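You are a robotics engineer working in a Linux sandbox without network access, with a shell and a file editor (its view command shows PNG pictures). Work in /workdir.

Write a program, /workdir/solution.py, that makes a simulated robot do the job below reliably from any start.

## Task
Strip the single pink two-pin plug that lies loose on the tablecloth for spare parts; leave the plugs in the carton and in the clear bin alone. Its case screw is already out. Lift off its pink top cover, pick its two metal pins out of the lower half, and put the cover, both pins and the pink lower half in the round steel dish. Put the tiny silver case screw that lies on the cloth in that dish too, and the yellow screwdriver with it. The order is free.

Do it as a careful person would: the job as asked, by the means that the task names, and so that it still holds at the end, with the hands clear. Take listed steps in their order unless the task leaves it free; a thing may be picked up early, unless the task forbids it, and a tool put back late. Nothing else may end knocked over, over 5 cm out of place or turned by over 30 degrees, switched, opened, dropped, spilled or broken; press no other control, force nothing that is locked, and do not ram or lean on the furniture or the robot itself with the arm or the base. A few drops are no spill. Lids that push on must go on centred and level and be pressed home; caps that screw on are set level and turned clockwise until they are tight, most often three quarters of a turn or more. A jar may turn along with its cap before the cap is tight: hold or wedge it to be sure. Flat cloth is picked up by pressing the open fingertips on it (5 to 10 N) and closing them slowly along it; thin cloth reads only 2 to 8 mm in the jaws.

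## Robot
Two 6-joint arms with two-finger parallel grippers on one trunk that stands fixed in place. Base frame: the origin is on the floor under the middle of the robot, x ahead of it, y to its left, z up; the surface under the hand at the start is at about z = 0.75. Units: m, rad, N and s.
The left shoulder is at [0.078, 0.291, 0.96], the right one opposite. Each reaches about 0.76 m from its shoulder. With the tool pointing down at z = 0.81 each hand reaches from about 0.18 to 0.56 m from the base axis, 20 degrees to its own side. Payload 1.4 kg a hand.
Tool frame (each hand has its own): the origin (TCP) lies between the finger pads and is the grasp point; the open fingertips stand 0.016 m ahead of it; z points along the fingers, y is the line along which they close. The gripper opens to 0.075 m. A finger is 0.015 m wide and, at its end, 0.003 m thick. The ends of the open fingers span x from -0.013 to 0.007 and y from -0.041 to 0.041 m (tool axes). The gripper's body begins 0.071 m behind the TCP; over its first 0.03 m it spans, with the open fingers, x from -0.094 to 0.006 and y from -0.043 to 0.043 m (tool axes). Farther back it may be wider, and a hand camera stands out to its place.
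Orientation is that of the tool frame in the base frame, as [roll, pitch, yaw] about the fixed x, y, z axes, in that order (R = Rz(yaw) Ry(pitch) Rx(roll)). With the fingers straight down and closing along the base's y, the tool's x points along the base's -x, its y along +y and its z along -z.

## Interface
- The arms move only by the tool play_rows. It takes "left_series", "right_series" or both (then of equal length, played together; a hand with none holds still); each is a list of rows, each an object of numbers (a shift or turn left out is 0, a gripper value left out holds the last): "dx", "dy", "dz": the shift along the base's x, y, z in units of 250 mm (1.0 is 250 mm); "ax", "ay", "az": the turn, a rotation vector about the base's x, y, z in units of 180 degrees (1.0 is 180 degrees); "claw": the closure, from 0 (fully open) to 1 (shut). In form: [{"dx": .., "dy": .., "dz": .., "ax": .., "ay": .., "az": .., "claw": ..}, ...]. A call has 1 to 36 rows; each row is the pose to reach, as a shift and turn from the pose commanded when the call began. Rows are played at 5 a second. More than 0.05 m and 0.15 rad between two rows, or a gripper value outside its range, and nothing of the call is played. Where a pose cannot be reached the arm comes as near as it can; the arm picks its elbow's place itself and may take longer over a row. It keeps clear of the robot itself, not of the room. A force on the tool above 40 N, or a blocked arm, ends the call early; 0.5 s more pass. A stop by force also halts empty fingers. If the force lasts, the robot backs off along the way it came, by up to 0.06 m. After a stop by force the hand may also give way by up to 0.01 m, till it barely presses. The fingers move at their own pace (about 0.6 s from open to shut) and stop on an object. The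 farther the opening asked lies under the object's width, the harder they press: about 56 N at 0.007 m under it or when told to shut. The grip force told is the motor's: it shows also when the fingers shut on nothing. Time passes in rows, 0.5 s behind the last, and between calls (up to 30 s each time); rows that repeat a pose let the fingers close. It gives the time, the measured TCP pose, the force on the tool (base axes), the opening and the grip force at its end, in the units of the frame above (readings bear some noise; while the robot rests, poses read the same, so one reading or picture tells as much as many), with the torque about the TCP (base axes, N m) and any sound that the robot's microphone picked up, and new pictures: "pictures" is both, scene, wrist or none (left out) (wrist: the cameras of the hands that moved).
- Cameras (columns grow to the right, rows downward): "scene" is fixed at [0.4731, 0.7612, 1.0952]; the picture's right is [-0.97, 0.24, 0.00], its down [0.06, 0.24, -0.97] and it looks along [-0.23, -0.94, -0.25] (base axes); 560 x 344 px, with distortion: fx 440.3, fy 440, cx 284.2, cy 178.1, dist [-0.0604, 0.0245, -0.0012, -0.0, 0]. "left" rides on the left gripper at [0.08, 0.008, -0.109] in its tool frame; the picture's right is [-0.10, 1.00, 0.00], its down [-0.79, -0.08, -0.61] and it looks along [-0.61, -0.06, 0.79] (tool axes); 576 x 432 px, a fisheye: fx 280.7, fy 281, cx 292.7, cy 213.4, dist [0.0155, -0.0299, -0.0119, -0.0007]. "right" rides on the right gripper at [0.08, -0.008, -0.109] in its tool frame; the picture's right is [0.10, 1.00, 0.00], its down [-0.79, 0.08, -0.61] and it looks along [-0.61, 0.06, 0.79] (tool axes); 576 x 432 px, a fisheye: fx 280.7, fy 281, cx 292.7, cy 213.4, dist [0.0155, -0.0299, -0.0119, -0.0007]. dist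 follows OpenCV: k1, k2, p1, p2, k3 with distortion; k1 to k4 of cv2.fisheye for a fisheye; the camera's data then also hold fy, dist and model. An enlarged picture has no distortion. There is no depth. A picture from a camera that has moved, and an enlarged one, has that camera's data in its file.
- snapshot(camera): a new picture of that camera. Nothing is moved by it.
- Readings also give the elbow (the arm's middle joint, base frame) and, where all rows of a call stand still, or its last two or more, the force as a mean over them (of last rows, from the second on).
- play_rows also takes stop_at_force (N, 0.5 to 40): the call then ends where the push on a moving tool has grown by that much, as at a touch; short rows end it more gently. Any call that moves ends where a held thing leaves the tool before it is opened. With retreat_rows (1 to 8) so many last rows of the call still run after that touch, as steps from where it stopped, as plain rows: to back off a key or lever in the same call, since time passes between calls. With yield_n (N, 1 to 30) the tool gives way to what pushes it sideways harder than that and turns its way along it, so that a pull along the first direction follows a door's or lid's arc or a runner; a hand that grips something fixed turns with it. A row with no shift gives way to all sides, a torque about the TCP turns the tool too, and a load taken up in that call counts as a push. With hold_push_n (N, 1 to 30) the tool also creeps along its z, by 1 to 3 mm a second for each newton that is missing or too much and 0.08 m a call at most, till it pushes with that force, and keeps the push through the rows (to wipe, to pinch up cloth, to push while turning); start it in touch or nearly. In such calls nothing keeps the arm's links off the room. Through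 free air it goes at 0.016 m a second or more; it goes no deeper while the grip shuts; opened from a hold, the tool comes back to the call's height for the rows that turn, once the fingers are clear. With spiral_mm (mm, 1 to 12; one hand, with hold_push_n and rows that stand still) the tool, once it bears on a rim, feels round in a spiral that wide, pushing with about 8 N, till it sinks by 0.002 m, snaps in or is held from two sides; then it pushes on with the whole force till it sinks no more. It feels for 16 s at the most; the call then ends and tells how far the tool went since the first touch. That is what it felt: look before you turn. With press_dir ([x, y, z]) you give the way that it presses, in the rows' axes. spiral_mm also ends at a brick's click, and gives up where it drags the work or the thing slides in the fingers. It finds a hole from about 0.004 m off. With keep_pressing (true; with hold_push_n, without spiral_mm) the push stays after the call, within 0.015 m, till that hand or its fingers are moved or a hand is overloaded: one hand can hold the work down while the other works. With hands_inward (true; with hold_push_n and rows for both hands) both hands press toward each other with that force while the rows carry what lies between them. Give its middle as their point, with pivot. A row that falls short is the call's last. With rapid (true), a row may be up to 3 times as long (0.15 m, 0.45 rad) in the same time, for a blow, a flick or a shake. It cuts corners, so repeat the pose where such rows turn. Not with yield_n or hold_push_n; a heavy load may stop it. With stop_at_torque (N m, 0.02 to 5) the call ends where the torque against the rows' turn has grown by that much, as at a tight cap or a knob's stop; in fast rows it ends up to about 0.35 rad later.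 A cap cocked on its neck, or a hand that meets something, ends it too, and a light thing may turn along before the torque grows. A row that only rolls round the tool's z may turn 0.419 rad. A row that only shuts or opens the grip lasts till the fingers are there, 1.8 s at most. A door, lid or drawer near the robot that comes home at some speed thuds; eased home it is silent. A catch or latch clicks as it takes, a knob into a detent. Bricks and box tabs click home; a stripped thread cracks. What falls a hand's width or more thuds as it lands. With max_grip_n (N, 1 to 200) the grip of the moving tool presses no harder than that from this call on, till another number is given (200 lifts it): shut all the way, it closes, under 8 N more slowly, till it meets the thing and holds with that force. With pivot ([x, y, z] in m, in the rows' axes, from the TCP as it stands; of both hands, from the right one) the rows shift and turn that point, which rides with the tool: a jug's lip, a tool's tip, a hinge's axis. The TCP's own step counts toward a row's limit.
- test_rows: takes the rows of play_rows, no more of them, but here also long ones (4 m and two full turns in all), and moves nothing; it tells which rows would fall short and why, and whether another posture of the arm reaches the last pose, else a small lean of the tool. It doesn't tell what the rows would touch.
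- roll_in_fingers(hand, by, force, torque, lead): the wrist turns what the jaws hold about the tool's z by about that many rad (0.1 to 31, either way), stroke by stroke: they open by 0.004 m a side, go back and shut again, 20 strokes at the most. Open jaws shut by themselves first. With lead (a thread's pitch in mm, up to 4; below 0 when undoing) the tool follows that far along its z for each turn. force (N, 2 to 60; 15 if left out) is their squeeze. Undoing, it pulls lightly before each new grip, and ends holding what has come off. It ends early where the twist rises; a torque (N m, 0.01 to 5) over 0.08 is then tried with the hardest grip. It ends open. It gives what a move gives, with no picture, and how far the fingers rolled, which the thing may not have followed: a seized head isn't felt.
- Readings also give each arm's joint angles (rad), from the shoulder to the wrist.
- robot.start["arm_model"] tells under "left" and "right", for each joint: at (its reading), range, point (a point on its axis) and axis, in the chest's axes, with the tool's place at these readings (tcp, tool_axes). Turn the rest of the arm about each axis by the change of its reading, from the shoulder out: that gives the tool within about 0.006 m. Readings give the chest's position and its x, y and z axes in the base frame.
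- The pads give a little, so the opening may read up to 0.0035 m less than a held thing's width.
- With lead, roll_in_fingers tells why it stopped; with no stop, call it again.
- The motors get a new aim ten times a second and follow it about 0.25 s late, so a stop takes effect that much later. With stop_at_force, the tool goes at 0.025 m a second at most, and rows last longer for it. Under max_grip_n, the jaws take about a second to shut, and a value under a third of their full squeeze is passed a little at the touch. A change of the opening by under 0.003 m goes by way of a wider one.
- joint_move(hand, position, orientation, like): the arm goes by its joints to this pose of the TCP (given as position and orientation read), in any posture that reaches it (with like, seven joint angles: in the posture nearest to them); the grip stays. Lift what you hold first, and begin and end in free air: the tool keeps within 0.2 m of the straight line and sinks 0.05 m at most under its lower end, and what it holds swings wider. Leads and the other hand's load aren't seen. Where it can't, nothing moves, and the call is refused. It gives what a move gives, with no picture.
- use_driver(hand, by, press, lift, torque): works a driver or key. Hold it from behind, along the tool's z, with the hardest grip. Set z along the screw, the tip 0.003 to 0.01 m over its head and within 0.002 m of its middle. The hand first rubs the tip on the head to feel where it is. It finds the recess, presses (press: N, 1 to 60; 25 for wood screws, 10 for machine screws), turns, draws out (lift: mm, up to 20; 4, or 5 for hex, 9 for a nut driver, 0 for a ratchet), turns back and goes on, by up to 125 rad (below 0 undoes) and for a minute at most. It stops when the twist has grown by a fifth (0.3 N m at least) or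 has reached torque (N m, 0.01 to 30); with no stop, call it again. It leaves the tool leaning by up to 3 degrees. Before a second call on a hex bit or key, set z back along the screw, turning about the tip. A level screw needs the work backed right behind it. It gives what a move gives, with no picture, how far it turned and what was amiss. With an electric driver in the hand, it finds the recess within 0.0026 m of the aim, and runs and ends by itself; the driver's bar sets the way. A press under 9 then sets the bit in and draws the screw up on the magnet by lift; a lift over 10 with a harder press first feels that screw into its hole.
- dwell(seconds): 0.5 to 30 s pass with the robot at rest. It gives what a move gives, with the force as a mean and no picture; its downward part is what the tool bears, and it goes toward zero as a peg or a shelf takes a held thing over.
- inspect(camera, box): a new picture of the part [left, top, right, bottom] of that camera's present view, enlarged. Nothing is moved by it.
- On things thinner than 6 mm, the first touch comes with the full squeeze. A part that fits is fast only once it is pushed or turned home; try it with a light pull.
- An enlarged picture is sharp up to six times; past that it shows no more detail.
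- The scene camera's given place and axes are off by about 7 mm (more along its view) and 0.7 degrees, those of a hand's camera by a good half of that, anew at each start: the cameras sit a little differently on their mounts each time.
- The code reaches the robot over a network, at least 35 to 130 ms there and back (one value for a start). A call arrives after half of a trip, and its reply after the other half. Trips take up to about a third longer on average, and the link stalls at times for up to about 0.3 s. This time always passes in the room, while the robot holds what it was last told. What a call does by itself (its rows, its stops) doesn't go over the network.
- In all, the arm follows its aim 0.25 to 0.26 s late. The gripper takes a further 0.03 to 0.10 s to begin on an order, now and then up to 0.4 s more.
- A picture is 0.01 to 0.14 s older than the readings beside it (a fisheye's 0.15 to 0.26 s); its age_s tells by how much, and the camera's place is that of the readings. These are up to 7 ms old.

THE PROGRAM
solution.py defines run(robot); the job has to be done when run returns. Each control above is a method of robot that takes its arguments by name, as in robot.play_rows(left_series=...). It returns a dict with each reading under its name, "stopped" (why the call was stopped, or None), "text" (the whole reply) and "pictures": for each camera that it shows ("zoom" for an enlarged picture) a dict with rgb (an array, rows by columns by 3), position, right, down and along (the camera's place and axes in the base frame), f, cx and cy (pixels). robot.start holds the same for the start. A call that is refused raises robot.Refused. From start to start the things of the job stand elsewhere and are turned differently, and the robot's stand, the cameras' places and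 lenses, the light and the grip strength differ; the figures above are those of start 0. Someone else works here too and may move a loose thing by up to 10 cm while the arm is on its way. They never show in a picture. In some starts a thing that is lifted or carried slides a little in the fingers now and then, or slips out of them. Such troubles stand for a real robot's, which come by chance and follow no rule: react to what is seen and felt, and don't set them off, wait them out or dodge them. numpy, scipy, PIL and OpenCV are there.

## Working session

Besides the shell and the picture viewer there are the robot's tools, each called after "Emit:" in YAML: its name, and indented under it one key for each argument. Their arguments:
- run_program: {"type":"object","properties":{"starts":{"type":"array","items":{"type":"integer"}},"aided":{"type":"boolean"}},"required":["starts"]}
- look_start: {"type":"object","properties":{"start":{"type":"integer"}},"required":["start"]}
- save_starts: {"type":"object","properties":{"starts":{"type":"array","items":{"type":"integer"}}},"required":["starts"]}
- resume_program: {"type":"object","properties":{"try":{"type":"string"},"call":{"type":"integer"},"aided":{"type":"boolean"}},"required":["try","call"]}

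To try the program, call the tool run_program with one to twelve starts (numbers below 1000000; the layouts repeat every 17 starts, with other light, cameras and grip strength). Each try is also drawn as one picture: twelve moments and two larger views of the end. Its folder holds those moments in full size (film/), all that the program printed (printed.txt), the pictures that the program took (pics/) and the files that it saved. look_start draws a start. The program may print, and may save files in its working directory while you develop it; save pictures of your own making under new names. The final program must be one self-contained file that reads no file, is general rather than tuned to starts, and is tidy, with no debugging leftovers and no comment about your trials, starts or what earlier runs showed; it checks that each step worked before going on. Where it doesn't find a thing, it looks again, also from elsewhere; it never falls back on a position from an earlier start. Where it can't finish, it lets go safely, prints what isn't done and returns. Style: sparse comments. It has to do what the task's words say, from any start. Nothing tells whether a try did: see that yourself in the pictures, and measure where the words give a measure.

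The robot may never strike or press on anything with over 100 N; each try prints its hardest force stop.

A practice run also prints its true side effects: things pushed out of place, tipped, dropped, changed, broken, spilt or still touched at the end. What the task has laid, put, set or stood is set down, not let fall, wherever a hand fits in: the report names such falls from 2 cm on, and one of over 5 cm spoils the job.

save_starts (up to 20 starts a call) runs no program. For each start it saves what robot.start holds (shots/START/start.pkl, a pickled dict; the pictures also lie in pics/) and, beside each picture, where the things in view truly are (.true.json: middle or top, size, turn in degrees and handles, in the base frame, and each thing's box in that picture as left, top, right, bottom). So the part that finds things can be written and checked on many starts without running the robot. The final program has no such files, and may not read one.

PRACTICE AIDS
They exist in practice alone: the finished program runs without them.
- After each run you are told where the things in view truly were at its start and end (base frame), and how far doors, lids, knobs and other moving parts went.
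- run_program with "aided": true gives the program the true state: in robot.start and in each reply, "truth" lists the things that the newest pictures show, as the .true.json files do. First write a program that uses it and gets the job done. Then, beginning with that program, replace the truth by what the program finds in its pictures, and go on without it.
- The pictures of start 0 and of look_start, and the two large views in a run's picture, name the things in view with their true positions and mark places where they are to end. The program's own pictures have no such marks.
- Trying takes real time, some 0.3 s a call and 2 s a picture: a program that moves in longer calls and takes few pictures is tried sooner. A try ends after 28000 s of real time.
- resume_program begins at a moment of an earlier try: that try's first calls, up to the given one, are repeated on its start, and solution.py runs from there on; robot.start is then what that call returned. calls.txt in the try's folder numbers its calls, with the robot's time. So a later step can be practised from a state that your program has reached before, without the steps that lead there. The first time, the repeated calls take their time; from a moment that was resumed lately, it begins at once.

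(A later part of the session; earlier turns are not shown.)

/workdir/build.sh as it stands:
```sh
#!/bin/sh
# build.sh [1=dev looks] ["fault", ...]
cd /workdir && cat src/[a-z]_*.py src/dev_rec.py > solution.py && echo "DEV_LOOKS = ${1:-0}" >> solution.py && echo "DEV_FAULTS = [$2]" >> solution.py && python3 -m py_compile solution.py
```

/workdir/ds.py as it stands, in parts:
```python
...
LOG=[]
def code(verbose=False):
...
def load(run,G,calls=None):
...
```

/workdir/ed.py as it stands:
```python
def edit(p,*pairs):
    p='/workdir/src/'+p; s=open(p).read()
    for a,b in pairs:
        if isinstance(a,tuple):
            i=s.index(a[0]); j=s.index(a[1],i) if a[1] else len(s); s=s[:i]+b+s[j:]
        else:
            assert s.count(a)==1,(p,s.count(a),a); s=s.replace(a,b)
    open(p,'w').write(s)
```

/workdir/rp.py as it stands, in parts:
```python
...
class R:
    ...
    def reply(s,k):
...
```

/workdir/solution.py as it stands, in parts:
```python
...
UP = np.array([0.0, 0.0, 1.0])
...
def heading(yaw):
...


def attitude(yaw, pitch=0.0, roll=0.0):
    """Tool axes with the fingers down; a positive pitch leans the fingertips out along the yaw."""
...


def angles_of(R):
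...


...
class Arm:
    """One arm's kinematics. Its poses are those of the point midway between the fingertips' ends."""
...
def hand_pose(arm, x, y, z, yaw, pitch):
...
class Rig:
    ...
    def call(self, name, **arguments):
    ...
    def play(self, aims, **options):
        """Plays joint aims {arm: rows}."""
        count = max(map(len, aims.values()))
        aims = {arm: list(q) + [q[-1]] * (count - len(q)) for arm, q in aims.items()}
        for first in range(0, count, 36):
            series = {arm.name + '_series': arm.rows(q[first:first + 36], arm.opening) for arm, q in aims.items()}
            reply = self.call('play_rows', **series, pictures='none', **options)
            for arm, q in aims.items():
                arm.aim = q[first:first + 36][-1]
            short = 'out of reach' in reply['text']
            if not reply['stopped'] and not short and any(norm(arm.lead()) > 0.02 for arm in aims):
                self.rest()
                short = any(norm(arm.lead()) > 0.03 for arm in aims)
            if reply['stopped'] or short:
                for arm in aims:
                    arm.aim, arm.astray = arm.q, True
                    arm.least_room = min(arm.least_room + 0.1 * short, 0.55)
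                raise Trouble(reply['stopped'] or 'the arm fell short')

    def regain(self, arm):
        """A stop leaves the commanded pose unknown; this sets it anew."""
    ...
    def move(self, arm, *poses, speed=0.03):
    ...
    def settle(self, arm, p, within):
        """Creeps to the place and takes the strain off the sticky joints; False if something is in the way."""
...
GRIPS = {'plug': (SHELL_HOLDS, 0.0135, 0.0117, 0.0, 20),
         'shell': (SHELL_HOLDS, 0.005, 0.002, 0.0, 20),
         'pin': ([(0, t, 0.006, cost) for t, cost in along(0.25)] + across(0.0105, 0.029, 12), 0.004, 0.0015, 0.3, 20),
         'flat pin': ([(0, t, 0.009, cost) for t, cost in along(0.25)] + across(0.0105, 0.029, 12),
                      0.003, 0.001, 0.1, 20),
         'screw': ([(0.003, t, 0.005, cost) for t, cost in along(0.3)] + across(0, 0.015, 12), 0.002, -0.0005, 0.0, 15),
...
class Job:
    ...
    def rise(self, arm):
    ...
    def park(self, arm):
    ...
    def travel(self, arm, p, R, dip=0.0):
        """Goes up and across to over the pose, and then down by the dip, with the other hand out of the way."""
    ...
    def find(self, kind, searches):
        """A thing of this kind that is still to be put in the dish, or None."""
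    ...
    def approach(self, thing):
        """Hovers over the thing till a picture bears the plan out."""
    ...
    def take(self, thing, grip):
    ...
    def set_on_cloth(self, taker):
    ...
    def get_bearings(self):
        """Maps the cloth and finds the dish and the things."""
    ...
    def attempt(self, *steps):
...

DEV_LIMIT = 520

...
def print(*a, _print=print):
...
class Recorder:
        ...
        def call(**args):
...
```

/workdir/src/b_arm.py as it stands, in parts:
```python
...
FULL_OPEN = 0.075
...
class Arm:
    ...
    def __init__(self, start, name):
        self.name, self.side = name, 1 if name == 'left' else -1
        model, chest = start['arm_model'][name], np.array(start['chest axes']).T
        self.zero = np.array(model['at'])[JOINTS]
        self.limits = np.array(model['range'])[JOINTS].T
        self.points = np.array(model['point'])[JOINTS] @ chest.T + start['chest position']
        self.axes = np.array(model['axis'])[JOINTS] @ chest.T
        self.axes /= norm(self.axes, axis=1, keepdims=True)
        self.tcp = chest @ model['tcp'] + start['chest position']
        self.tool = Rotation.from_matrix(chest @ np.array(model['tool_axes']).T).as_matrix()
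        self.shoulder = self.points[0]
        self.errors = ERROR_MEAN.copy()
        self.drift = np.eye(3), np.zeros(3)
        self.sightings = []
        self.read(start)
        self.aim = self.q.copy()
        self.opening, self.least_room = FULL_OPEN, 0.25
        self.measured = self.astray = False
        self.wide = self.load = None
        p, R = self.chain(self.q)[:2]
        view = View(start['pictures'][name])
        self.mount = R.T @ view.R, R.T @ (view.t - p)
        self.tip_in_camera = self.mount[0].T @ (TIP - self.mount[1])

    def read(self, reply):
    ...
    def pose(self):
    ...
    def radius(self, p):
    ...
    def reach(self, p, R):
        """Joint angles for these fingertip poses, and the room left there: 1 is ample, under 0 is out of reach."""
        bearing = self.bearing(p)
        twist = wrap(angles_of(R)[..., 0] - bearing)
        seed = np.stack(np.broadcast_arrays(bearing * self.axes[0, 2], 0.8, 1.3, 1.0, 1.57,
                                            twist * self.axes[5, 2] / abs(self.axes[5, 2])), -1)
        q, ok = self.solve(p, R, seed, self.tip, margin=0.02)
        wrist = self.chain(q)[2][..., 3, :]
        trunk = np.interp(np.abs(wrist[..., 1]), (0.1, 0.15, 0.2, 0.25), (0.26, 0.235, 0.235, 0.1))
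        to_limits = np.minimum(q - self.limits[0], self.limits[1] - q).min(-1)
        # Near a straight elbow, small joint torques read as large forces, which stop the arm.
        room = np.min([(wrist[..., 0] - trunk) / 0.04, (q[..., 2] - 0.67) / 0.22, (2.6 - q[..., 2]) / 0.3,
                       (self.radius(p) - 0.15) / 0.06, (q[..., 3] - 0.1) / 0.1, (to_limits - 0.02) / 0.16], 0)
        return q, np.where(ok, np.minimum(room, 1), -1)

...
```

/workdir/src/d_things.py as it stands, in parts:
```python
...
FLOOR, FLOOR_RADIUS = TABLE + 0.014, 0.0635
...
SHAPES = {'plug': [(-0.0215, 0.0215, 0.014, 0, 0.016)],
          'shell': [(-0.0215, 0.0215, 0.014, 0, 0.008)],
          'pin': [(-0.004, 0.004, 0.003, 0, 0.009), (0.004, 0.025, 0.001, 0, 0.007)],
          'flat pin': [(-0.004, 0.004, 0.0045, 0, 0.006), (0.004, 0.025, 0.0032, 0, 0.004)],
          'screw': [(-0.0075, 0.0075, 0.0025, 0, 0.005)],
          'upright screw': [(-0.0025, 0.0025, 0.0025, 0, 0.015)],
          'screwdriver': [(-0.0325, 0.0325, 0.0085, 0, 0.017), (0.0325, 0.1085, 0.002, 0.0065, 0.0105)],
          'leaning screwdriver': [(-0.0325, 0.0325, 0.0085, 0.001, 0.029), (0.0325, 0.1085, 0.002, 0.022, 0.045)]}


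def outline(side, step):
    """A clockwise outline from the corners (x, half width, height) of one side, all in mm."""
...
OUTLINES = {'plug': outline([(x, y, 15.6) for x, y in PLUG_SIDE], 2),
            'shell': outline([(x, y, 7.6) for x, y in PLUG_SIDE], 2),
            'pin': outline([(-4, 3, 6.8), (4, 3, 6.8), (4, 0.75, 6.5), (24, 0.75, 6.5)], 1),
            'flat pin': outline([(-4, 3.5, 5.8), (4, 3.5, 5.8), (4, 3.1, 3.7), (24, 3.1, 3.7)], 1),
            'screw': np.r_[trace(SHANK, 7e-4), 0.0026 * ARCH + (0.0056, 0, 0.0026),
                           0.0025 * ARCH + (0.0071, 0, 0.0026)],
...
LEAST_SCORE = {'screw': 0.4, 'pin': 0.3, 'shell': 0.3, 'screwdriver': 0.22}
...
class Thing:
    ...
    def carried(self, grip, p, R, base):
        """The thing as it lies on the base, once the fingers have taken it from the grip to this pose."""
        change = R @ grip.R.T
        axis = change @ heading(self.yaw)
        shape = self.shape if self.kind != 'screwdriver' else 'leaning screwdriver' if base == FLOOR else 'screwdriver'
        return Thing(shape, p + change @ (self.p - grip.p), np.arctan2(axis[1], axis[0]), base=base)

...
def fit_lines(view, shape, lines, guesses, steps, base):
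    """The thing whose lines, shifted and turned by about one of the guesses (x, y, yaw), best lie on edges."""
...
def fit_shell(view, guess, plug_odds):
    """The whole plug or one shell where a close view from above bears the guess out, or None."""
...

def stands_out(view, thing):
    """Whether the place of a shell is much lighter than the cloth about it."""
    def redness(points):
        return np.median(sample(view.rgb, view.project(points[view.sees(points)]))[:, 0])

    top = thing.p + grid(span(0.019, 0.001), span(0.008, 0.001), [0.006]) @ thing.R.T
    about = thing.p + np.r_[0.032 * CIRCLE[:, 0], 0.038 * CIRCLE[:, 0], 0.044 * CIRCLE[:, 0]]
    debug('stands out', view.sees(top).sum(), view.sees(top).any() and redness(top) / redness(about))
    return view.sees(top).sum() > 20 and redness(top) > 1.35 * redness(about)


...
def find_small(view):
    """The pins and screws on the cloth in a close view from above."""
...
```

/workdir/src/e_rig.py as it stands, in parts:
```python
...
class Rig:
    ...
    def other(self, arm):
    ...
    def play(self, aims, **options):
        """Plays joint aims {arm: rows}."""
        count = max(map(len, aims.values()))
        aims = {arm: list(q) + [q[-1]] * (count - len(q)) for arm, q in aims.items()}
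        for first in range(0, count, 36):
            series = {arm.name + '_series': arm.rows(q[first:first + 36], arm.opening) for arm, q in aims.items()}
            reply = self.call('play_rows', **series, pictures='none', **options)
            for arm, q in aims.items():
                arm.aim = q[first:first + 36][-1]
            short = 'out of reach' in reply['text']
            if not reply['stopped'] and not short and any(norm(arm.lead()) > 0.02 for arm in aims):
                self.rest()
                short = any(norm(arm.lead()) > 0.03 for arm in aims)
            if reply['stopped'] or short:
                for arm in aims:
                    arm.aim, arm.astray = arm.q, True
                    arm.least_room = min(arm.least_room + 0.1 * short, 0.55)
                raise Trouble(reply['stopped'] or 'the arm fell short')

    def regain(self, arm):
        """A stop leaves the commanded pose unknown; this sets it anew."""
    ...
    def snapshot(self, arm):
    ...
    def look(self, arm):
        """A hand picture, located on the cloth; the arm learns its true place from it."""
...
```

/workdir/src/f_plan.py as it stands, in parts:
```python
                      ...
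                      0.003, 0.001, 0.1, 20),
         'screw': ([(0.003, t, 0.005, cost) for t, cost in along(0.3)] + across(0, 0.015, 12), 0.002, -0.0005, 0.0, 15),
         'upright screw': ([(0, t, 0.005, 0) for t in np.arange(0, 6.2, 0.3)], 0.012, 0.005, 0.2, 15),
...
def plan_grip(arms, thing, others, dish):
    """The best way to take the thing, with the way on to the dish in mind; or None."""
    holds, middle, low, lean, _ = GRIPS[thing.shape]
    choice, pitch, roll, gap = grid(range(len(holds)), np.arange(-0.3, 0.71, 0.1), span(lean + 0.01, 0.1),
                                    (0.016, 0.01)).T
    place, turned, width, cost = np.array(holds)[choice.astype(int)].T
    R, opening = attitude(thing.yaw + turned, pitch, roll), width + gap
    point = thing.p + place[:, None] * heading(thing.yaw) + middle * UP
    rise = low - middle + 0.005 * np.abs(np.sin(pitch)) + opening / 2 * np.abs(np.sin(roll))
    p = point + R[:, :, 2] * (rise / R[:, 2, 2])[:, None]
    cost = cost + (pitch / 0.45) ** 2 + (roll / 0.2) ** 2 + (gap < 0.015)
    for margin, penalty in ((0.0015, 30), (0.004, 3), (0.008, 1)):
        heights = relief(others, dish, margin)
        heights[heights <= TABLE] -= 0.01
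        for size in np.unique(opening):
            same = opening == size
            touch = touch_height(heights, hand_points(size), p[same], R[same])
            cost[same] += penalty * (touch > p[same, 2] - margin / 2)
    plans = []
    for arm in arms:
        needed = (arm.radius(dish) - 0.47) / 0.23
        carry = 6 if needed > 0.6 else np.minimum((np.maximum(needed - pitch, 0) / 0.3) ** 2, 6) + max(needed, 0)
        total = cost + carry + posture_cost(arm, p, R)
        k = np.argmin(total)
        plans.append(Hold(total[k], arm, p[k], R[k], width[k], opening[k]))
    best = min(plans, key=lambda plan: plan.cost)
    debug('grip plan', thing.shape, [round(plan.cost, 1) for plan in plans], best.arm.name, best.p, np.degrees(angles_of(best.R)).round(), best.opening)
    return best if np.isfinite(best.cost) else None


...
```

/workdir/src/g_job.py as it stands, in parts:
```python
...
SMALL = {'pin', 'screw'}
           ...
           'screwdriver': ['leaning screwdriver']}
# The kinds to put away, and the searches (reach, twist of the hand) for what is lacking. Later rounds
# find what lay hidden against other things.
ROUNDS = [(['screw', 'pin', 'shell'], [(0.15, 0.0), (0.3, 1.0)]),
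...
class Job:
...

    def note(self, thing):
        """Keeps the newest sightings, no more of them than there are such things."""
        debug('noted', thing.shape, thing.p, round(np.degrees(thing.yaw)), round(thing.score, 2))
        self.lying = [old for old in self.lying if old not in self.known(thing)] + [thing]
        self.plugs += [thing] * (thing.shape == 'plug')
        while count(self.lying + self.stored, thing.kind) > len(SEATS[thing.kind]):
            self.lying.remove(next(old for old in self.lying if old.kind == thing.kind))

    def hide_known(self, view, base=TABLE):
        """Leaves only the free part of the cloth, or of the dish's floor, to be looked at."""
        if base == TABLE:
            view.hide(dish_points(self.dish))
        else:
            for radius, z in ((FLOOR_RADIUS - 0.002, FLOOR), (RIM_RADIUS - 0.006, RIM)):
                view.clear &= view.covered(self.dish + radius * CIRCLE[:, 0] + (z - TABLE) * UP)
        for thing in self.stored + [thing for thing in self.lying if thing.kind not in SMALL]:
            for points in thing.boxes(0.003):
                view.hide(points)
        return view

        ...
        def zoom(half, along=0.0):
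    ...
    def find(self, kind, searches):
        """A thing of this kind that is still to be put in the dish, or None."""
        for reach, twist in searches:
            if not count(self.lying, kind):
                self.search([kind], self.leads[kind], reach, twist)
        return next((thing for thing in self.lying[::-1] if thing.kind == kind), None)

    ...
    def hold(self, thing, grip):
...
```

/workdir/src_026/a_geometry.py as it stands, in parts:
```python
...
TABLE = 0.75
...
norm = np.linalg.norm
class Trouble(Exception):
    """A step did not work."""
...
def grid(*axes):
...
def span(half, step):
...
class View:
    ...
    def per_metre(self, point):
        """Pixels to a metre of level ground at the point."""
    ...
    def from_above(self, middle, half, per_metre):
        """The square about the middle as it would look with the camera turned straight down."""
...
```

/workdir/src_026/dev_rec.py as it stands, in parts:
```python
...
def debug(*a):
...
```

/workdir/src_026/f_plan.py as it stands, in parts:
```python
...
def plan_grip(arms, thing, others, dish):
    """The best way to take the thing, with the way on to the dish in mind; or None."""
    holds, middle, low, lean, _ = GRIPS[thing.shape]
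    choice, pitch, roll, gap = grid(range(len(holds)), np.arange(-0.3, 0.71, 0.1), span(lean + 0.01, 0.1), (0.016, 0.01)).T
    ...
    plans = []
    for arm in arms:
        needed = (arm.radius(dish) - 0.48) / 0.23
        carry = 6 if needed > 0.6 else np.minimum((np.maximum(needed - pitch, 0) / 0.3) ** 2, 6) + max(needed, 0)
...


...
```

```bash
cd /workdir && python3 - <<'EOF'
from ed import edit
edit('b_arm.py',("(q[..., 2] - 0.67) / 0.22, (2.6 - q[..., 2]) / 0.3,\n                       (self.radius(p) - 0.15) / 0.06, (q[..., 3] - 0.1) / 0.1, (to_limits - 0.02) / 0.16], 0)",
 "(q[..., 2] - self.least_bend) / 0.22,\n                       (2.6 - q[..., 2]) / 0.3, (self.radius(p) - 0.15) / 0.06, (q[..., 3] - 0.1) / 0.1,\n                       (to_limits - 0.02) / 0.16], 0)"),
 ("self.opening, self.least_room = FULL_OPEN, 0.25","self.opening, self.least_room, self.least_bend = FULL_OPEN, 0.25, 0.65"))
edit('e_rig.py',("""                    arm.least_room = min(arm.least_room + 0.1 * short, 0.55)
""","""                    arm.least_room = min(arm.least_room + 0.1 * short, 0.55)
                    if 'force' in str(reply['stopped']) and arm.q[2] < 0.85:
                        arm.least_bend = min(arm.least_bend + 0.1, 0.85)
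"""))
edit('f_plan.py',("(arm.radius(dish) - 0.47)","(arm.radius(dish) - 0.48)"))
EOF
./build.sh 0; python3 dry.py 0 > /tmp/dry_new0.txt 2>&1 & python3 dry.py 1 > /tmp/dry_new1.txt 2>&1; wait; cat /tmp/dry_new0.txt /tmp/dry_new1.txt | cut -c1-200
python3 final.py >/dev/null; python3 - <<'EOF'
import pickle
log=pickle.load(open('/workdir/runs/027_start733997/log.pkl','rb'))['log']
s=log[0][2]
extra={k:s[k] for k in('arm_model','chest axes','chest position')}
open('/workdir/solution.py','a').write(f'''

def run(robot):
    print(sorted(robot.start))
    for k, v in {extra!r}.items(): robot.start.setdefault(k, v)
    robot.start['pictures'] = {{c: robot.snapshot(camera=c)['pictures'][c] for c in ('left', 'right')}}
    job = Job(robot); arm = job.rig.arms[0]; arm.opening = arm.width; arm.astray = True; arm.least_bend = 0.75
    for step in (job.recover, lambda: job.park(arm)):
        job.attempt(step); print(np.round(arm.pose[0], 3), np.round(arm.q, 2))
''')
EOF
```

```text
0 r0+0 l1+0 r1+1 r1+1 r1+1 l1+6 fall 9.2 off lane 5 [-143.    4.   16.]
2 r2+0 r1+0 l2+2 l2+3 l2+7 l2+8 fall 10.0 off lane -1 [-161.    4.   22.]
4 r0+0 r0+0 r1+1 r0+2 r0+3 l1+4 fall 9.0 off lane 0 [-43.  30.  -2.]
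6 r1+0 r0+0 r1+1 r0+2 r0+2 r3+12 fall 18.2 off lane 0 [-19.  40. -23.]
8 r6+0 l2+1 l0+1 l0+2 l0+3 l0+4 fall 8.1 off lane -6 [-32.  15.   0.]
10 r0+0 r0+0 r0+1 r0+2 r0+2 l2+4 fall 8.3 off lane 3 [-52.  38.   0.]
12 r0+0 r1+0 l1+1 l0+2 l0+5 l1+5 fall 9.7 off lane -2 [ 31.   5. -13.]
14 r0+0 r0+0 r0+1 r0+3 r0+3 r2+4 fall 8.1 off lane -5 [45. 25. -1.]
16 r0+0 r0+0 r0+1 r0+2 r0+2 l2+7 fall 9.9 off lane 4 [-135.    6.   20.]
1 r1+0 r0+0 r0+1 r0+2 r0+2 r2+4 fall 9.3 off lane 0 [36. 22. -6.]
3 r0+0 l1+1 r1+1 r0+1 r0+2 l1+6 fall 9.3 off lane 3 [-149.    3.   16.]
5 l1+0 l1+3 l1+4 r1+2 r1+2 r1+4 fall 8.3 off lane -3 [-31.  37.  -1.]
7 r0+1 l1+1 l0+2 l0+2 l0+3 l0+5 fall 8.4 off lane 4 [-139.   -9.    3.]
9 r0+0 r0+0 r0+1 r0+2 r0+2 l2+4 fall 8.7 off lane -3 [-36.  36.  -0.]
11 r0+0 r1+0 l1+3 r1+2 r1+2 l1+4 fall 9.8 off lane -6 [-52.  31.  -3.]
13 r0+0 r0+0 r0+1 r0+2 r0+2 l1+6 fall 9.5 off lane 5 [-146.    4.   16.]
15 r0+0 r0+0 r0+1 r0+2 r0+2 r1+4 fall 8.5 off lane -3 [-48.  33.  -6.]
```

Emit:
resume_program:
  try: "026_start733997"
  call: 128

```text
start 733997: the program ran to its end; ended at 232 s after 5 calls; force stops 1, the hardest at 40 N; side effects: none; picture: runs/030_start733997/film.png
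truly, at the start (base frame, m): plug cover middle [0.449, 0.032, 0.762], turned -90.0 degrees; parts dish top [0.508, -0.102, 0.764], turned 102.0 degrees; plug pin middle [0.558, 0.122, 0.754], turned 29.0 degrees; plug pin middle [0.428, 0.089, 0.754], turned 57.0 degrees; upper-row plug middle [0.449, 0.032, 0.754], turned -90.0 degrees; yellow screwdriver middle [0.361, 0.229, 0.759], turned 49.0 degrees; steel parts dish middle [0.508, -0.102, 0.771], turned 102.0 degrees; previous channel key middle [0.583, 0.457, 0.772], slid to -0.0 (shut 0.0, open 0.001); next channel key middle [0.596, 0.457, 0.772], slid to -0.0 (shut 0.0, open 0.001); remote control middle [0.579, 0.47, 0.761], turned -92.0 degrees; volume down key middle [0.584, 0.483, 0.772], slid to -0.0 (shut 0.0, open 0.001); socket box middle [0.7, -0.192, 0.769], turned -62.0 degrees
truly, at the end (base frame, m): plug cover middle [0.449, 0.032, 0.762], turned -90.0 degrees; parts dish top [0.508, -0.102, 0.764], turned 102.0 degrees; plug pin middle [0.524, -0.106, 0.766], turned 128.0 degrees; plug pin middle [0.428, 0.089, 0.754], turned 57.0 degrees; upper-row plug middle [0.449, 0.032, 0.754], turned -90.0 degrees; case screw middle [0.512, -0.106, 0.771], turned -113.0 degrees; yellow screwdriver middle [0.361, 0.229, 0.759], turned 49.0 degrees; previous channel key middle [0.583, 0.457, 0.772], slid to -0.0 (shut 0.0, open 0.001); remote control middle [0.579, 0.47, 0.761], turned -92.0 degrees; volume down key middle [0.584, 0.483, 0.772], slid to -0.0 (shut 0.0, open 0.001); next channel key middle [0.596, 0.457, 0.772], slid to -0.0 (shut 0.0, open 0.001)
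truly, parts that move: previous channel key slides from 0 (shut) to 1 (open) mm: -0 at the start, -0 to -0 on the way, -0 at the end; next channel key slides from 0 (shut) to 1 (open) mm: -0 at the start, -0 to -0 on the way, -0 at the end; volume down key slides from 0 (shut) to 1 (open) mm: -0 at the start, -0 to -0 on the way, -0 at the end; red wire root turns from -90 (shut) to 90 (open) degrees: -0 at the start, -0 to -0 on the way, -0 at the end; white wire root turns from -90 (shut) to 90 (open) degrees: 0 at the start, 0 to 0 on the way, 0 at the end; red wire turns from -90 (shut) to 90 (open) degrees: -0 at the start, -0 to -0 on the way, -0 at the end; white wire turns from -90 (shut) to 90 (open) degrees: -0 at the start, -0 to -0 on the way, -0 at the end
['arm_model', 'chest axes', 'chest position', "left joints allow a turn about the tool's z of", 'left_elbow', 'left_force', 'left_grip_force', 'left_gripper_width', 'left_joint angles', 'left_mean force', 'left_orientation', 'left_position', 'left_wrist_torque', 'pictures', 'right_elbow', 'right_force', 'right_grip_force', 'right_gripper_width', 'right_joint angles', 'right_mean force', 'right_orientation', 'right_position', 'right_wrist_torque', 'stopped', 'stopped in row 5 (left hand)', 'stops so far', 't', 'text']
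[ 0.52  -0.123  0.848] [ 0.73  1.07  0.76  0.65  1.49 -0.12]
[0.253 0.422 0.919] [-0.56  0.02  1.99  1.14  1.58  0.03]
```

```bash
cd /workdir && python3 final.py
```

```text
unused: set()
undefined: set()
unused in place_view {'self'}
unused in rise {'self'}
unused in attempt {'self'}
1712 lines
```

```bash
cd /workdir && cp -r src src_030 && cp solution.py final_030.py && python3 - <<'EOF'
import cv2,numpy as np
a=cv2.imread('runs/026_start565787/pics/233_zoom.png'); b=cv2.imread('runs/026_start565787/pics/226_zoom.png'); c=cv2.imread('runs/026_start565787/pics/261_zoom.png')
print(a.shape)
def crop(im,x0,y0,x1,y1):
    s=im.shape[0]/400; return cv2.resize(im[int(y0*s):int(y1*s),int(x0*s):int(x1*s)],(600,600),interpolation=cv2.INTER_CUBIC)
cv2.imwrite('/tmp/m2.png',np.hstack([crop(a,90,105,310,325),crop(c,90,170,320,400)]))
EOF
grep -n "" src/g_job.py | sed -n 150,175p | head -5; python3 - <<'EOF'
import pickle,glob,numpy as np
W=[]
for f in sorted(glob.glob('/workdir/runs/0[12]*/log.pkl')):
    if int(f.split('runs/')[1][:3])<17: continue
    log=pickle.load(open(f,'rb'))['log']
    for n,a,r in log:
        for s in('left','right'):
            if s+'_series' in a and a[s+'_series'][-1].get('claw')==1.0 and r[s+'_gripper_width']<0.003: W.append(r[s+'_gripper_width'])
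print(np.unique(np.round(np.array(W)*1e3,1),return_counts=True))
EOF
```

```text
(576, 576, 3)
150:        """Takes in the large things that the last look shows in new places."""
151:        for kind in ('shell', 'screwdriver'):
152:            if count(self.stored, kind) < len(SEATS[kind]):
153:                for guess in self.large_guesses(self.hide_known(arm.wide), kind):
154:                    if not self.known(guess) and arm.wide.slope(guess.p) < 1.2:
(array([0. , 0.1, 0.2, 0.3, 0.5, 0.6, 0.7, 0.8]), array([46, 11,  8,  3,  1,  4,  1,  8]))
```

View /tmp/m2.png

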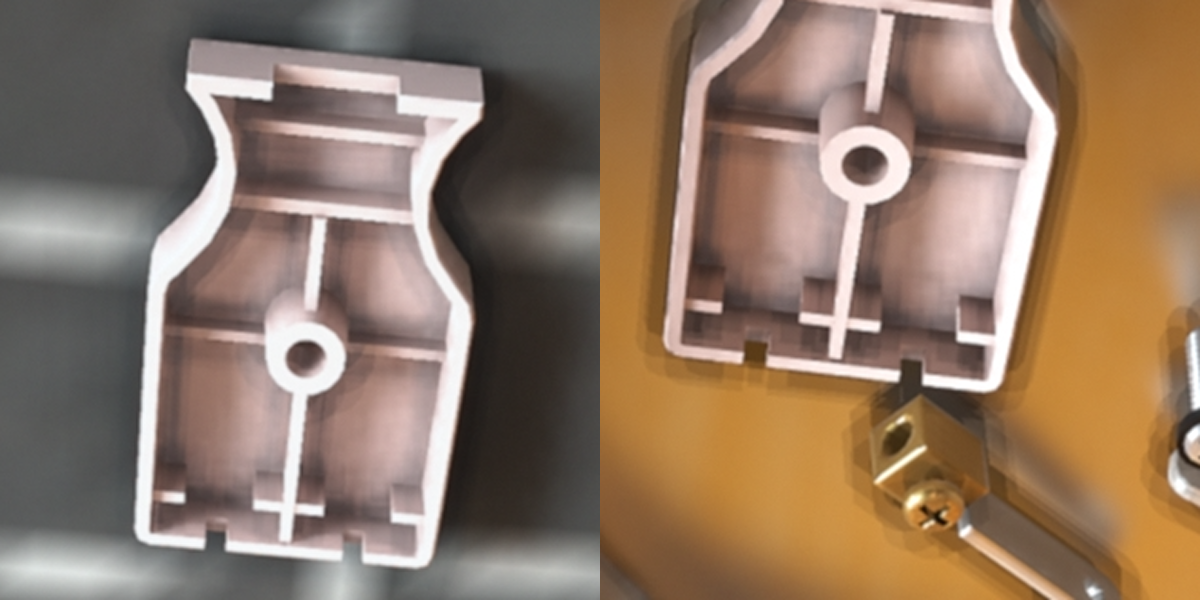

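```bash
cd /workdir && python3 - <<'EOF'
from ed import edit
edit('d_things.py',
("""(0.0325, 0.1085, 0.002, 0.022, 0.045)]}
""","""(0.0325, 0.1085, 0.002, 0.022, 0.045)]}
SHAPES['seated pin'] = SHAPES['pin']
"""),
("""            'flat pin': outline(""","""            'seated pin': outline([(11, 0.75, 6.5), (24, 0.75, 6.5)], 1),
            'flat pin': outline("""),
("""        shape = self.shape if self.kind != 'screwdriver' else 'leaning screwdriver' if base == FLOOR else 'screwdriver'
""","""        shape = self.kind if self.shape in ('seated pin', 'leaning screwdriver') else self.shape
        shape = 'leaning screwdriver' if shape == 'screwdriver' and base == FLOOR else shape
"""),
("""def stands_out(""","""def find_seated_pins(view, shell):
    \"\"\"The pins whose blades stick out of the plug or of its lower half, in a close view from above.\"\"\"
    pins = []
    for side in (-1, 1):
        seat = shell.p + shell.R @ (0.0123, side * 0.00635, 0)
        guesses = np.r_[seat[:2], shell.yaw] + grid(span(0.0013, 0.0006), span(0.0013, 0.0006), span(0.05, 0.04))
        blade = fit_lines(view, 'seated pin', OUTLINES['seated pin'], guesses, [0.0004, 0.0004, 0.02], TABLE + 0.0045)
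        debug('blade?', round(blade.score, 2), (blade.p - seat) @ shell.R * 1000, round(blade.yaw - shell.yaw, 2))
        if blade.score > LEAST_SCORE['pin']:
            pins.append(Thing('seated pin', seat, shell.yaw, blade.score, blade.p[2]))
    return pins


def stands_out("""))
edit('f_plan.py',
("""         'screw': ([(0.003""","""         'seated pin': ([(0, t, 0.006, 0) for t in (0, np.pi)], 0.006, 0.004, 0.0, 20),
         'screw': ([(0.003"""),
("""    choice, pitch, roll, gap = grid(range(len(holds)), np.arange(-0.3, 0.71, 0.1), span(lean + 0.01, 0.1),
                                    (0.016, 0.01)).T
""","""    gaps = [0.0035] if thing.shape == 'seated pin' else [0.016, 0.01]
    choice, pitch, roll, gap = grid(range(len(holds)), np.arange(-0.3, 0.71, 0.1), span(lean + 0.01, 0.1), gaps).T
"""))
EOF
grep -n "def close_view" -A 22 src/g_job.py; grep -n "def take" -A 48 src/g_job.py; grep -n "def approach" -A 16 src/g_job.py; grep -n "def see_again" -A 20 src/g_job.py; cat ds.py; grep -n "def fit_shell" -A 10 src/d_things.py
```

```text
130:    def close_view(self, arm, guess):
131-        """What enlarged pictures show at the guessed thing's place; None stands for nothing."""
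132-        def zoom(half, along=0.0):
133-            return self.rig.zoom(arm, guess.p + along * heading(guess.yaw) + 0.5 * guess.height * UP, half)
134-
135-        if guess.kind in SMALL:
136-            return find_small(self.hide_known(zoom(0.04)))
137-        if guess.kind == 'shell':
138-            apart = any(old.shape == 'shell' and norm(old.p - guess.p) > 0.015 for old in self.lying + self.stored)
139-            return [fit_shell(zoom(0.045), guess, 0 if apart else self.plug_odds)]
140-        return [find_shaft(zoom(0.04, 0.06), guess) or find_shaft(zoom(0.04, -0.06), guess)]
141-
142-    def confirm(self, arm, guess):
143-        """Notes what a close view shows of the guessed thing, and gives that."""
144-        seen = [thing for thing in self.close_view(arm, guess) if thing is not None and self.plausible(thing)]
145-        for thing in seen:
146-            self.note(thing)
147-        return seen
148-
149-    def note_large(self, arm):
150-        """Takes in the large things that the last look shows in new places."""
151-        for kind in ('shell', 'screwdriver'):
152-            if count(self.stored, kind) < len(SEATS[kind]):
263:    def take(self, thing, grip):
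264-        arm, rig = grip.arm, self.rig
265-        whole = thing.shape == 'plug'
266-        p, R = grip.p + whole * self.cover_lift * UP, grip.R
267-        arm.opening = grip.opening
268-        self.travel(arm, p, R)
269-        rig.move(arm, (p + 0.02 * UP, R), (p + 0.008 * UP, R), speed=0.012)
270-        rig.look(arm)
271-        rig.move(arm, (p + 0.002 * UP, R), speed=0.004)
272-        self.lying.remove(thing)
273-        self.lost, self.leads[thing.kind] = thing.kind, thing.p
274-        jump = 0.0
275-        for _ in range(3):
276-            if arm.opening == 0:
277-                rig.grip(arm, grip.opening)
278-            if not rig.settle(arm, p - 0.7 * jump * UP, 0.0007 if whole or thing.kind in SMALL else 0.001):
279-                arm.astray = True
280-                raise Trouble(f'the fingers do not get to the {thing.kind}')
281-            before = arm.pose[0]
282-            rig.grip(arm, 0.0, max_grip_n=GRIPS[thing.shape][-1])
283-            grip.p, grip.R = arm.pose
284-            jump = grip.p[2] - before[2]
285-            debug('closed', round(arm.width * 1000, 1), 'off', (grip.p - p) * 1000)
286-            if not whole or abs(grip.p[2] - p[2]) < 0.0014:
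287-                break
288-        if not arm.holding or abs(arm.width - grip.width + 0.001) > 0.004:
289-            self.plug_odds *= 0.85 if whole else 1
290-            raise Trouble(f'the fingers missed the {thing.kind}')
291-        lower, cover = (Thing('shell', thing.p, thing.yaw, base=TABLE + z) for z in (0, 0.008))
292-        self.lying += [lower] * whole
293-        self.hold(cover if whole else thing, grip)
294-        rig.move(arm, (grip.p + 0.02 * UP, grip.R), speed=0.008)
295-        rig.move(arm, *self.rise(arm), speed=0.015)
296-        debug('lifted', round(arm.width * 1000, 1))
297-        if not arm.holding:
298-            raise Trouble(f'the {thing.kind} has left the fingers')
299-        if whole and not stands_out(rig.look(arm), lower):
300-            self.lying.remove(lower)
301-            self.hold(thing, grip)
302-            self.cover_lift += 0.001
303-            raise Trouble('the lower half came up with the cover')
304-
305-    def hold(self, thing, grip):
306-        grip.arm.load, self.held, self.lost = (thing.points(0.006) - grip.p) @ grip.R, (thing, grip), None
307-
308-    def plan_into_dish(self, thing, grip):
309-        """The best way to set the held thing in the dish; None if the other arm had better take it over."""
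310-        seats = self.dish + np.c_[SEATS[thing.kind], np.zeros(len(SEATS[thing.kind]))] @ turn(-self.lane * UP)
311-        for other in self.stored:
250:    def approach(self, thing):
251-        """Hovers over the thing till a picture bears the plan out."""
252-        for _ in range(4):
253-            grip = self.plan_take(thing)
254-            grip.arm.opening = FULL_OPEN
255-            self.travel(grip.arm, grip.p, grip.R)
256-            self.rig.look(grip.arm)
257-            before, thing = thing, self.see_again(grip.arm, thing)
258-            debug('seen', thing.shape, (thing.p - before.p) * 1000, round(np.degrees(wrap(thing.yaw - before.yaw))))
259-            if norm(thing.p - before.p) < 0.015:
260-                return thing, self.plan_take(thing)
261-        raise Trouble(f'there is no steady view of the {thing.kind}')
262-
263-    def take(self, thing, grip):
264-        arm, rig = grip.arm, self.rig
265-        whole = thing.shape == 'plug'
266-        p, R = grip.p + whole * self.cover_lift * UP, grip.R
234:    def see_again(self, arm, thing):
235-        """The thing as the last look shows it, or as it shows from other sides if it is hidden in that."""
236-        self.lying.remove(thing)
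237-        sure = LEAST_SCORE[thing.kind] + 0.04 * (thing.kind in SMALL)
238-        for twist in (0.0, 1.3, -1.3, None):
239-            self.follow_dish([arm.wide])
240-            self.note_large(arm)
241-            seen = self.known(thing) or [new for new in self.confirm(arm, thing) if new.kind == thing.kind]
242-            seen = [new for new in seen if new in self.lying and new.score > sure]
243-            if seen:
244-                return min(seen, key=lambda new: norm(new.p - thing.p))
245-            if twist is None or self.hide_known(arm.wide).sees(thing.boxes(0.003)[0]).all():
246-                self.leads[thing.kind] = thing.p
247-                raise Trouble(f'the {thing.kind} is not where it was')
248-            arm = self.look_over(thing.p, twist) or arm
249-
250-    def approach(self, thing):
251-        """Hovers over the thing till a picture bears the plan out."""
252-        for _ in range(4):
253-            grip = self.plan_take(thing)
254-            grip.arm.opening = FULL_OPEN
"""Offline data set: views of a recorded run with their truth."""
import pickle, glob, os, cv2, numpy as np
from replay import source, tile, save
from pv import files_by_call
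np.set_printoptions(precision=3,suppress=True,linewidth=200,legacy='1.25')
LOG=[]
def code(verbose=False):
    G={'debug':(lambda *a:print('   ',*a)) if verbose else (lambda *a:LOG.append(a))}; exec(source(),G); return G
def load(run,G,calls=None):
    run=run if os.path.isdir(run) else glob.glob(f'runs/*{run}')[-1]
    d=pickle.load(open(run+'/log.pkl','rb')); F=files_by_call(run); views=[]
    for k,x in enumerate(d['views']):
        v=G['View'].__new__(G['View']); v.__dict__.update(x); v.cache={}
        c=v.call
        if v.dist is not None and not any(f.endswith(f'_{v.arm}.png') for f in F.get(c,[])): 
            c=0 if k<2 else max(i for i in F if i<=c and any(f.endswith(f'_{v.arm}.png') for f in F[i]))
        if calls is not None and c not in calls: continue
        cam=v.arm if v.dist is not None else 'zoom'
        v.file=[f for f in F[c] if f.endswith(f'_{cam}.png')][0]
        v.rgb=cv2.imread(v.file)[:,:,::-1].copy(); v.clear=cv2.imdecode(v.clear,0); v.call=c; v.k=k
        v.truth=d['log'][c][2].get('truth') or []; v.args=d['log'][c][1]
        views.append(v)
    return d,views
RUNS=sorted(glob.glob('runs/015_*')+glob.glob('runs/016_*'),key=lambda r:int(r.split('start')[1]))
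SCREWS={}
def truths(d):
    T={}
    for _,_,r in d['log']:
        for t in r.get('truth') or []:
            if 'centre' in t: T[t['name'],tuple(np.round(t['centre'],2))]=t
    return list(T.values())
def similarity(a,b):
    a=np.array(a)[:,0]+1j*np.array(a)[:,1]; b=np.array(b)[:,0]+1j*np.array(b)[:,1]
    k,c=np.linalg.lstsq(np.c_[a,np.ones(len(a))],b,rcond=None)[0]
    def f(p):
        z=k*(p[0]+1j*p[1])+c; return np.array([z.real,z.imag,p[2]])
    return f,np.abs(k*a+c-b),k,c
def mapped(run,d):
    k,c=pickle.load(open('/workdir/sim.pkl','rb'))[run]; out=[]
    for t in truths(d):
        z=k*(t['centre'][0]+1j*t['centre'][1])+c
        out.append(dict(t,p=np.array([z.real,z.imag,t['centre'][2]])))
    return out
def angle(v,p): return np.degrees(np.arctan2(np.linalg.norm((p-v.t)[:2]),v.t[2]-p[2]))
def crop(v,p,half_m,size=150):
    u=v.project(p); s=size/2/(half_m*v.per_metre(p))
    M=np.array([[s,0,size/2-s*u[0]],[0,s,size/2-s*u[1]]]); return cv2.warpAffine(v.rgb,M,(size,size),flags=cv2.INTER_CUBIC)
def truth_at(run,d,call):
    """Job things' latest known true places at this call, in the map frame."""
    k,c=pickle.load(open('/workdir/sim.pkl','rb'))[run]; now={}
    order=list(range(call,-1,-1))+list(range(call+1,len(d['log'])))
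    out=[]
    for i in order:
        for t in d['log'][i][2].get('truth') or []:
            n=t['name']
            if n in('plug cover','plug pin','case screw','yellow screwdriver','steel parts dish'):
                same=[o for o in out if o['name']==n]
                if len(same)<(2 if n=='plug pin' else 1) and all(np.linalg.norm(np.subtract(o['centre'],t['centre']))>0.01 for o in same):
                    z=k*(t['centre'][0]+1j*t['centre'][1])+c
                    out.append(dict(t,p=np.array([z.real,z.imag,t['centre'][2]]),yaw=np.radians(t['yaw'])+np.angle(k)))
        if len(out)==6: break
    return out
def true_things(G,T):
    Th,h=G['Thing'],G['heading']; out=[]
    for t in T:
        y=np.float64(t['yaw'])
        if t['name']=='plug cover': out.append(Th('plug',t['p'],y+np.pi/2))
        if t['name']=='yellow screwdriver': out.append(Th('screwdriver',t['p']-0.038*h(y),y))
        if t['name']=='plug pin': out.append(Th('pin',t['p']-0.0105*h(y+np.pi/2),y+np.pi/2))
        if t['name']=='case screw': out.append(Th('upright screw',t['p'],0.0))
    return out
def hide_big(G,v,T,things):
    v.hide(G['dish_points'](np.r_[[t for t in T if 'dish' in t['name']][0]['p'][:2],0.75]))
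    for t in things:
        if t.kind in('shell','screwdriver'):
            for b in t.boxes(0.003): v.hide(b)
def obj(cls,d):
    o=cls.__new__(cls); o.__dict__.update(d); o.cache={}; return o
def small_set(G):
    return [(r,t,m,obj(G['View'],v),[obj(G['Thing'],x) for x in th]) for r,t,m,v,th in pickle.load(open('/tmp/small.pkl','rb'))]
165:def fit_shell(view, guess, plug_odds):
166-    """The whole plug or one shell where a close view from above bears the guess out, or None."""
167-    plug, shell = fit_shapes(view, ('plug', 'shell'), guess.p + 0.6 * guess.height * UP, guess.yaw + span(0.25, 0.06),
168-                             0.0061, 0.0015)
169-    debug('shell?', round(plug.score, 2), round(shell.score, 2), plug.p, shell.p)
170-    return best_fit([plug if plug_odds * plug.score > shell.score else shell])
171-
172-
173-def find_seated_pins(view, shell):
174-    """The pins whose blades stick out of the plug or of its lower half, in a close view from above."""
175-    pins = []
```

```bash
cd /workdir && python3 - <<'EOF'
from ed import edit
edit('g_job.py',
("""        if guess.kind in SMALL:
            return find_small(self.hide_known(zoom(0.04)))
        if guess.kind == 'shell':
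            apart = any(old.shape == 'shell' and norm(old.p - guess.p) > 0.015 for old in self.lying + self.stored)
            return [fit_shell(zoom(0.045), guess, 0 if apart else self.plug_odds)]
""","""        guess = self.holder(guess) or guess
        if guess.kind in SMALL:
            return find_small(self.hide_known(zoom(0.04)))
        if guess.kind == 'shell':
            apart = any(old.shape == 'shell' and norm(old.p - guess.p) > 0.015 for old in self.lying + self.stored)
            view = zoom(0.045)
            shell = fit_shell(view, guess, 0 if apart else self.plug_odds)
            return [] if shell is None else [shell, *find_seated_pins(view, shell)]
"""),
("""    def note(self, thing):""","""    def holder(self, thing):
        \"\"\"The plug or lower half in which the thing sits, or None.\"\"\"
        shells = [old for old in self.lying if old.kind == 'shell' and norm(old.p - thing.p) < 0.02]
        return shells[0] if shells and thing.shape == 'seated pin' else None

    def free(self, thing):
        \"\"\"A seated pin waits for the cover to come off, and the lower half for its pins to come out.\"\"\"
        first = {'seated pin': 'plug', 'shell': 'seated pin'}.get(thing.shape)
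        return not any(other.shape == first and norm(other.p - thing.p) < 0.02 for other in self.lying)

    def note(self, thing):"""),
("[thing for thing in self.lying if thing.kind not in SMALL]:","[thing for thing in self.lying if thing.kind not in SMALL or self.holder(thing)]:"),
("if thing.kind == kind), None)","if thing.kind == kind and self.free(thing)), None)"),
("""            if norm(thing.p - before.p) < 0.015:
                return thing""","""            if not self.free(thing):
                raise Trouble(f'the {thing.kind} is not free yet')
            if norm(thing.p - before.p) < 0.015:
                return thing"""),
("""        lower, cover = (Thing('shell', thing.p, thing.yaw, base=TABLE + z) for z in (0, 0.008))
        self.lying += [lower] * whole
        self.hold(cover if whole else thing, grip)
""","""        lower = Thing('shell', thing.p, thing.yaw) if whole else self.holder(thing)
        self.lying += [lower] * whole
        self.hold(Thing('shell', thing.p, thing.yaw, base=TABLE + 0.008) if whole else thing, grip)
"""),
("""        if whole and not stands_out(rig.look(arm), lower):
            self.lying.remove(lower)
            self.hold(thing, grip)
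            self.cover_lift += 0.001
            raise Trouble('the lower half came up with the cover')
""","""        if lower is not None and not stands_out(rig.look(arm), lower):
            self.lying.remove(lower)
            self.hold(thing if whole else lower, grip)
            self.cover_lift += 0.001 * whole
            raise Trouble('the lower half came up too')
"""),
("""for what is lacking. Later rounds
# find what lay hidden against other things.""","""for what is lacking. Later rounds
# take what the cover held in, and find what lay hidden against other things."""))
EOF
cat > blades.py <<'EOF'
"""false 'seated pin' scores on recorded shell close-ups"""
import re,sys
from ds import *
G=code(); S=[]
for run in sorted(glob.glob('runs/02[015]_*')):
    txt=open(run+'/debug.txt').read()
    found=re.findall(r'\[c(\d+) p\d+\] noted (plug|shell) \[([^\]]*)\] (-?\d+)',txt)
    calls={int(c)-k for c,*_ in found for k in(0,1)}
    d,V=load(run,G,calls)
    for c,shape,p,yaw in found:
        vs=[v for v in V if v.dist is None and v.call in(int(c),int(c)-1)]
        if not vs: continue
        th=G['Thing'](shape,np.array(p.split(),float),np.radians(float(yaw))); pt=th.p+0.005*G['UP']
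        view=vs[-1].from_above(pt,0.045,np.clip(vs[-1].per_metre(pt),2500,6000))
        LOG.clear(); G['find_seated_pins'](view,th)
        S+= [(l[1],run,c) for l in LOG if l[0]=='blade?']
S.sort(reverse=True); print(len(S),np.percentile([s[0] for s in S],[50,90,99]),S[:6])
EOF
./build.sh 0 && time python3 blades.py
```

```text
116 [0.06 0.12 0.18] [(0.23, 'runs/020_start131', '36'), (0.18, 'runs/021_start499994', '36'), (0.18, 'runs/020_start131', '208'), (0.17, 'runs/025_start1712', '36'), (0.17, 'runs/025_start1712', '263'), (0.15, 'runs/025_start3414', '225')]
real	0m20.032s
user	0m19.038s
sys	0m1.542s
```

```bash
cd /workdir; cat > stage.py <<'EOF'


def stage(job):
    rig = job.rig
    job.get_bearings()
    job.take(*job.approach(job.find('shell', [])))
    lower = [t for t in job.lying if t.shape == 'shell'][0]
    job.set_on_cloth(job.held[1].arm)
    GRIPS['pin'] = ([(0.0195, 0, 0.002, 0)], 0.004, 0.0015, 0.0, 60)
    Arm.holding = property(lambda a: a.opening == 0)
    for side, pin in zip((1, -1), [t for t in job.lying if t.kind == 'pin']):
        pin, grip = job.approach(pin)
        job.take(pin, grip); arm = grip.arm
        along = (grip.p - pin.p) @ heading(pin.yaw)
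        _, pitch, roll = angles_of(grip.R)
        for _ in range(2):
            p = lower.p + lower.R @ (0.0116 + along, side * 0.00635, 0) + (grip.p[2] - TABLE + 0.0045) * UP
            R = attitude(lower.yaw, pitch, roll)
            job.travel(arm, p, R, dip=0.03)
            rig.look(arm)
            lower = fit_shell(rig.zoom(arm, lower.p + 0.004 * UP, 0.045), lower, 0) or lower
        p = lower.p + lower.R @ (0.0116 + along, side * 0.00635, 0) + (grip.p[2] - TABLE + 0.0045) * UP
        rig.move(arm, (p + 0.016 * UP, R), speed=0.01)
        rig.look(arm)
        rig.settle(arm, p + 0.006 * UP, 0.0004)
        rig.look(arm); rig.zoom(arm, arm.pose[0], 0.03)
        r = rig.call('play_rows', **{arm.name + '_series': [dict(claw=1.0)] * 10}, hold_push_n=3, spiral_mm=2, press_dir=[0, 0, -1], pictures='none')
        print('spiral', np.round((arm.pose[0] - p) * 1000, 1), r['stopped']); debug(r['text'][:700])
        rig.look(arm); rig.zoom(arm, arm.pose[0], 0.03)
        arm.aim = arm.q
        arm.load = job.held = None
        rig.grip(arm, 0.007)
        at, R = arm.pose
        rig.move(arm, (at + 0.02 * UP, R), speed=0.005)
        rig.move(arm, *job.rise(arm)); rig.regain(arm)
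        arm.opening = FULL_OPEN; rig.grip(arm, FULL_OPEN)
        rig.look(arm); view = rig.zoom(arm, lower.p + 0.004 * UP, 0.045)
        lower = fit_shell(view, lower, 0) or lower
        print('seated', len(find_seated_pins(view, lower)))
    for arm in rig.arms:
        job.park(arm)
    for arm in rig.arms:
        arm.opening = FULL_OPEN
        rig.move(arm, hand_pose(arm, 0.31, 0.14, 0.97, 0, 0))
    for arm in rig.arms:
        rig.regain(arm)
    rig.call('play_rows', left_series=[dict(claw=0.0)] * 3, right_series=[dict(claw=0.0)] * 3, pictures='both')


Job.do = stage
EOF
./build.sh 0 && cat stage.py >> solution.py && sed -i 's/^DEV_LIMIT = 520/DEV_LIMIT = 330/' solution.py && python3 -m py_compile solution.py
```

```text
(no output)
```

Emit:
run_program:
  starts: [10]
  aided: true

```text
start 10: the program ran to its end; ended at 290 s after 178 calls; force stops 0; side effects: boxed plug pin b is still touched; picture: runs/031_start10/film.png
truly, at the start (base frame, m): plug cover middle [0.488, -0.05, 0.762], turned -90.0 degrees; parts dish top [0.388, -0.222, 0.764], turned -56.0 degrees; plug pin middle [0.439, -0.045, 0.754], turned -160.0 degrees; plug pin middle [0.376, -0.062, 0.754], turned -129.0 degrees; upper-row plug middle [0.488, -0.05, 0.754], turned -90.0 degrees; yellow screwdriver middle [0.583, 0.181, 0.759], turned -4.0 degrees; steel parts dish middle [0.388, -0.222, 0.771], turned -56.0 degrees; socket box middle [0.7, -0.242, 0.769], turned -62.0 degrees
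truly, at the end (base frame, m): plug cover middle [0.358, 0.014, 0.754], turned -30.0 degrees; parts dish top [0.388, -0.222, 0.764], turned -56.0 degrees; plug pin middle [0.5, -0.046, 0.757], turned -94.0 degrees; plug pin middle [0.49, -0.063, 0.761], turned -93.0 degrees; upper-row plug middle [0.481, -0.05, 0.754], turned -93.0 degrees; case screw middle [0.392, 0.089, 0.757], turned 63.0 degrees; yellow screwdriver middle [0.583, 0.181, 0.759], turned -4.0 degrees; terminal screw middle [0.48, -0.062, 0.766], turned to 0.0 degrees (shut 720.0, open 0.0); terminal screw middle [0.49, -0.045, 0.76], turned to 0.0 degrees (shut 720.0, open 0.0); hex nut middle [0.483, -0.05, 0.751], turned -91.0 degrees; steel parts dish middle [0.388, -0.222, 0.771], turned -56.0 degrees; socket box middle [0.7, -0.242, 0.769], turned -62.0 degrees; previous channel key middle [0.583, 0.407, 0.772], slid to -0.0 (shut 0.0, open 0.001); remote control middle [0.578, 0.42, 0.761], turned -92.0 degrees; volume down key middle [0.584, 0.433, 0.772], slid to -0.0 (shut 0.0, open 0.001); next channel key middle [0.596, 0.407, 0.772], slid to -0.0 (shut 0.0, open 0.001)
truly, parts that move: terminal screw turns from 720 (shut) to 0 (open) degrees: 0 at the start, 0 to 0 on the way, 0 at the end; red wire root turns from -90 (shut) to 90 (open) degrees: -0 at the start, -0 to -0 on the way, -0 at the end; wide carton flap turns from 0 (shut) to 120 (open) degrees: 214 at the start, 214 to 214 on the way, 214 at the end; carton lock tab turns from 0 (shut) to 120 (open) degrees: 165 at the start, 165 to 165 on the way, 165 at the end; terminal screw turns from 720 (shut) to 0 (open) degrees: 0 at the start, 0 to 0 on the way, 0 at the end; terminal screw turns from 720 (shut) to 0 (open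) degrees: 0 at the start, 0 to 0 on the way, 0 at the end; previous channel key slides from 0 (shut) to 1 (open) mm: -0 at the start, -0 to -0 on the way, -0 at the end; next channel key slides from 0 (shut) to 1 (open) mm: -0 at the start, -0 to -0 on the way, -0 at the end
[c131] spiral [ 0.6  2.  -4.6] None
[c143] seated 1
[c178] Traceback (most recent call last):
  File "solution.py", line 1890, in run
    job.do()
    ~~~~~~^^
  File "solution.py", line 1925, in stage
    rig
```

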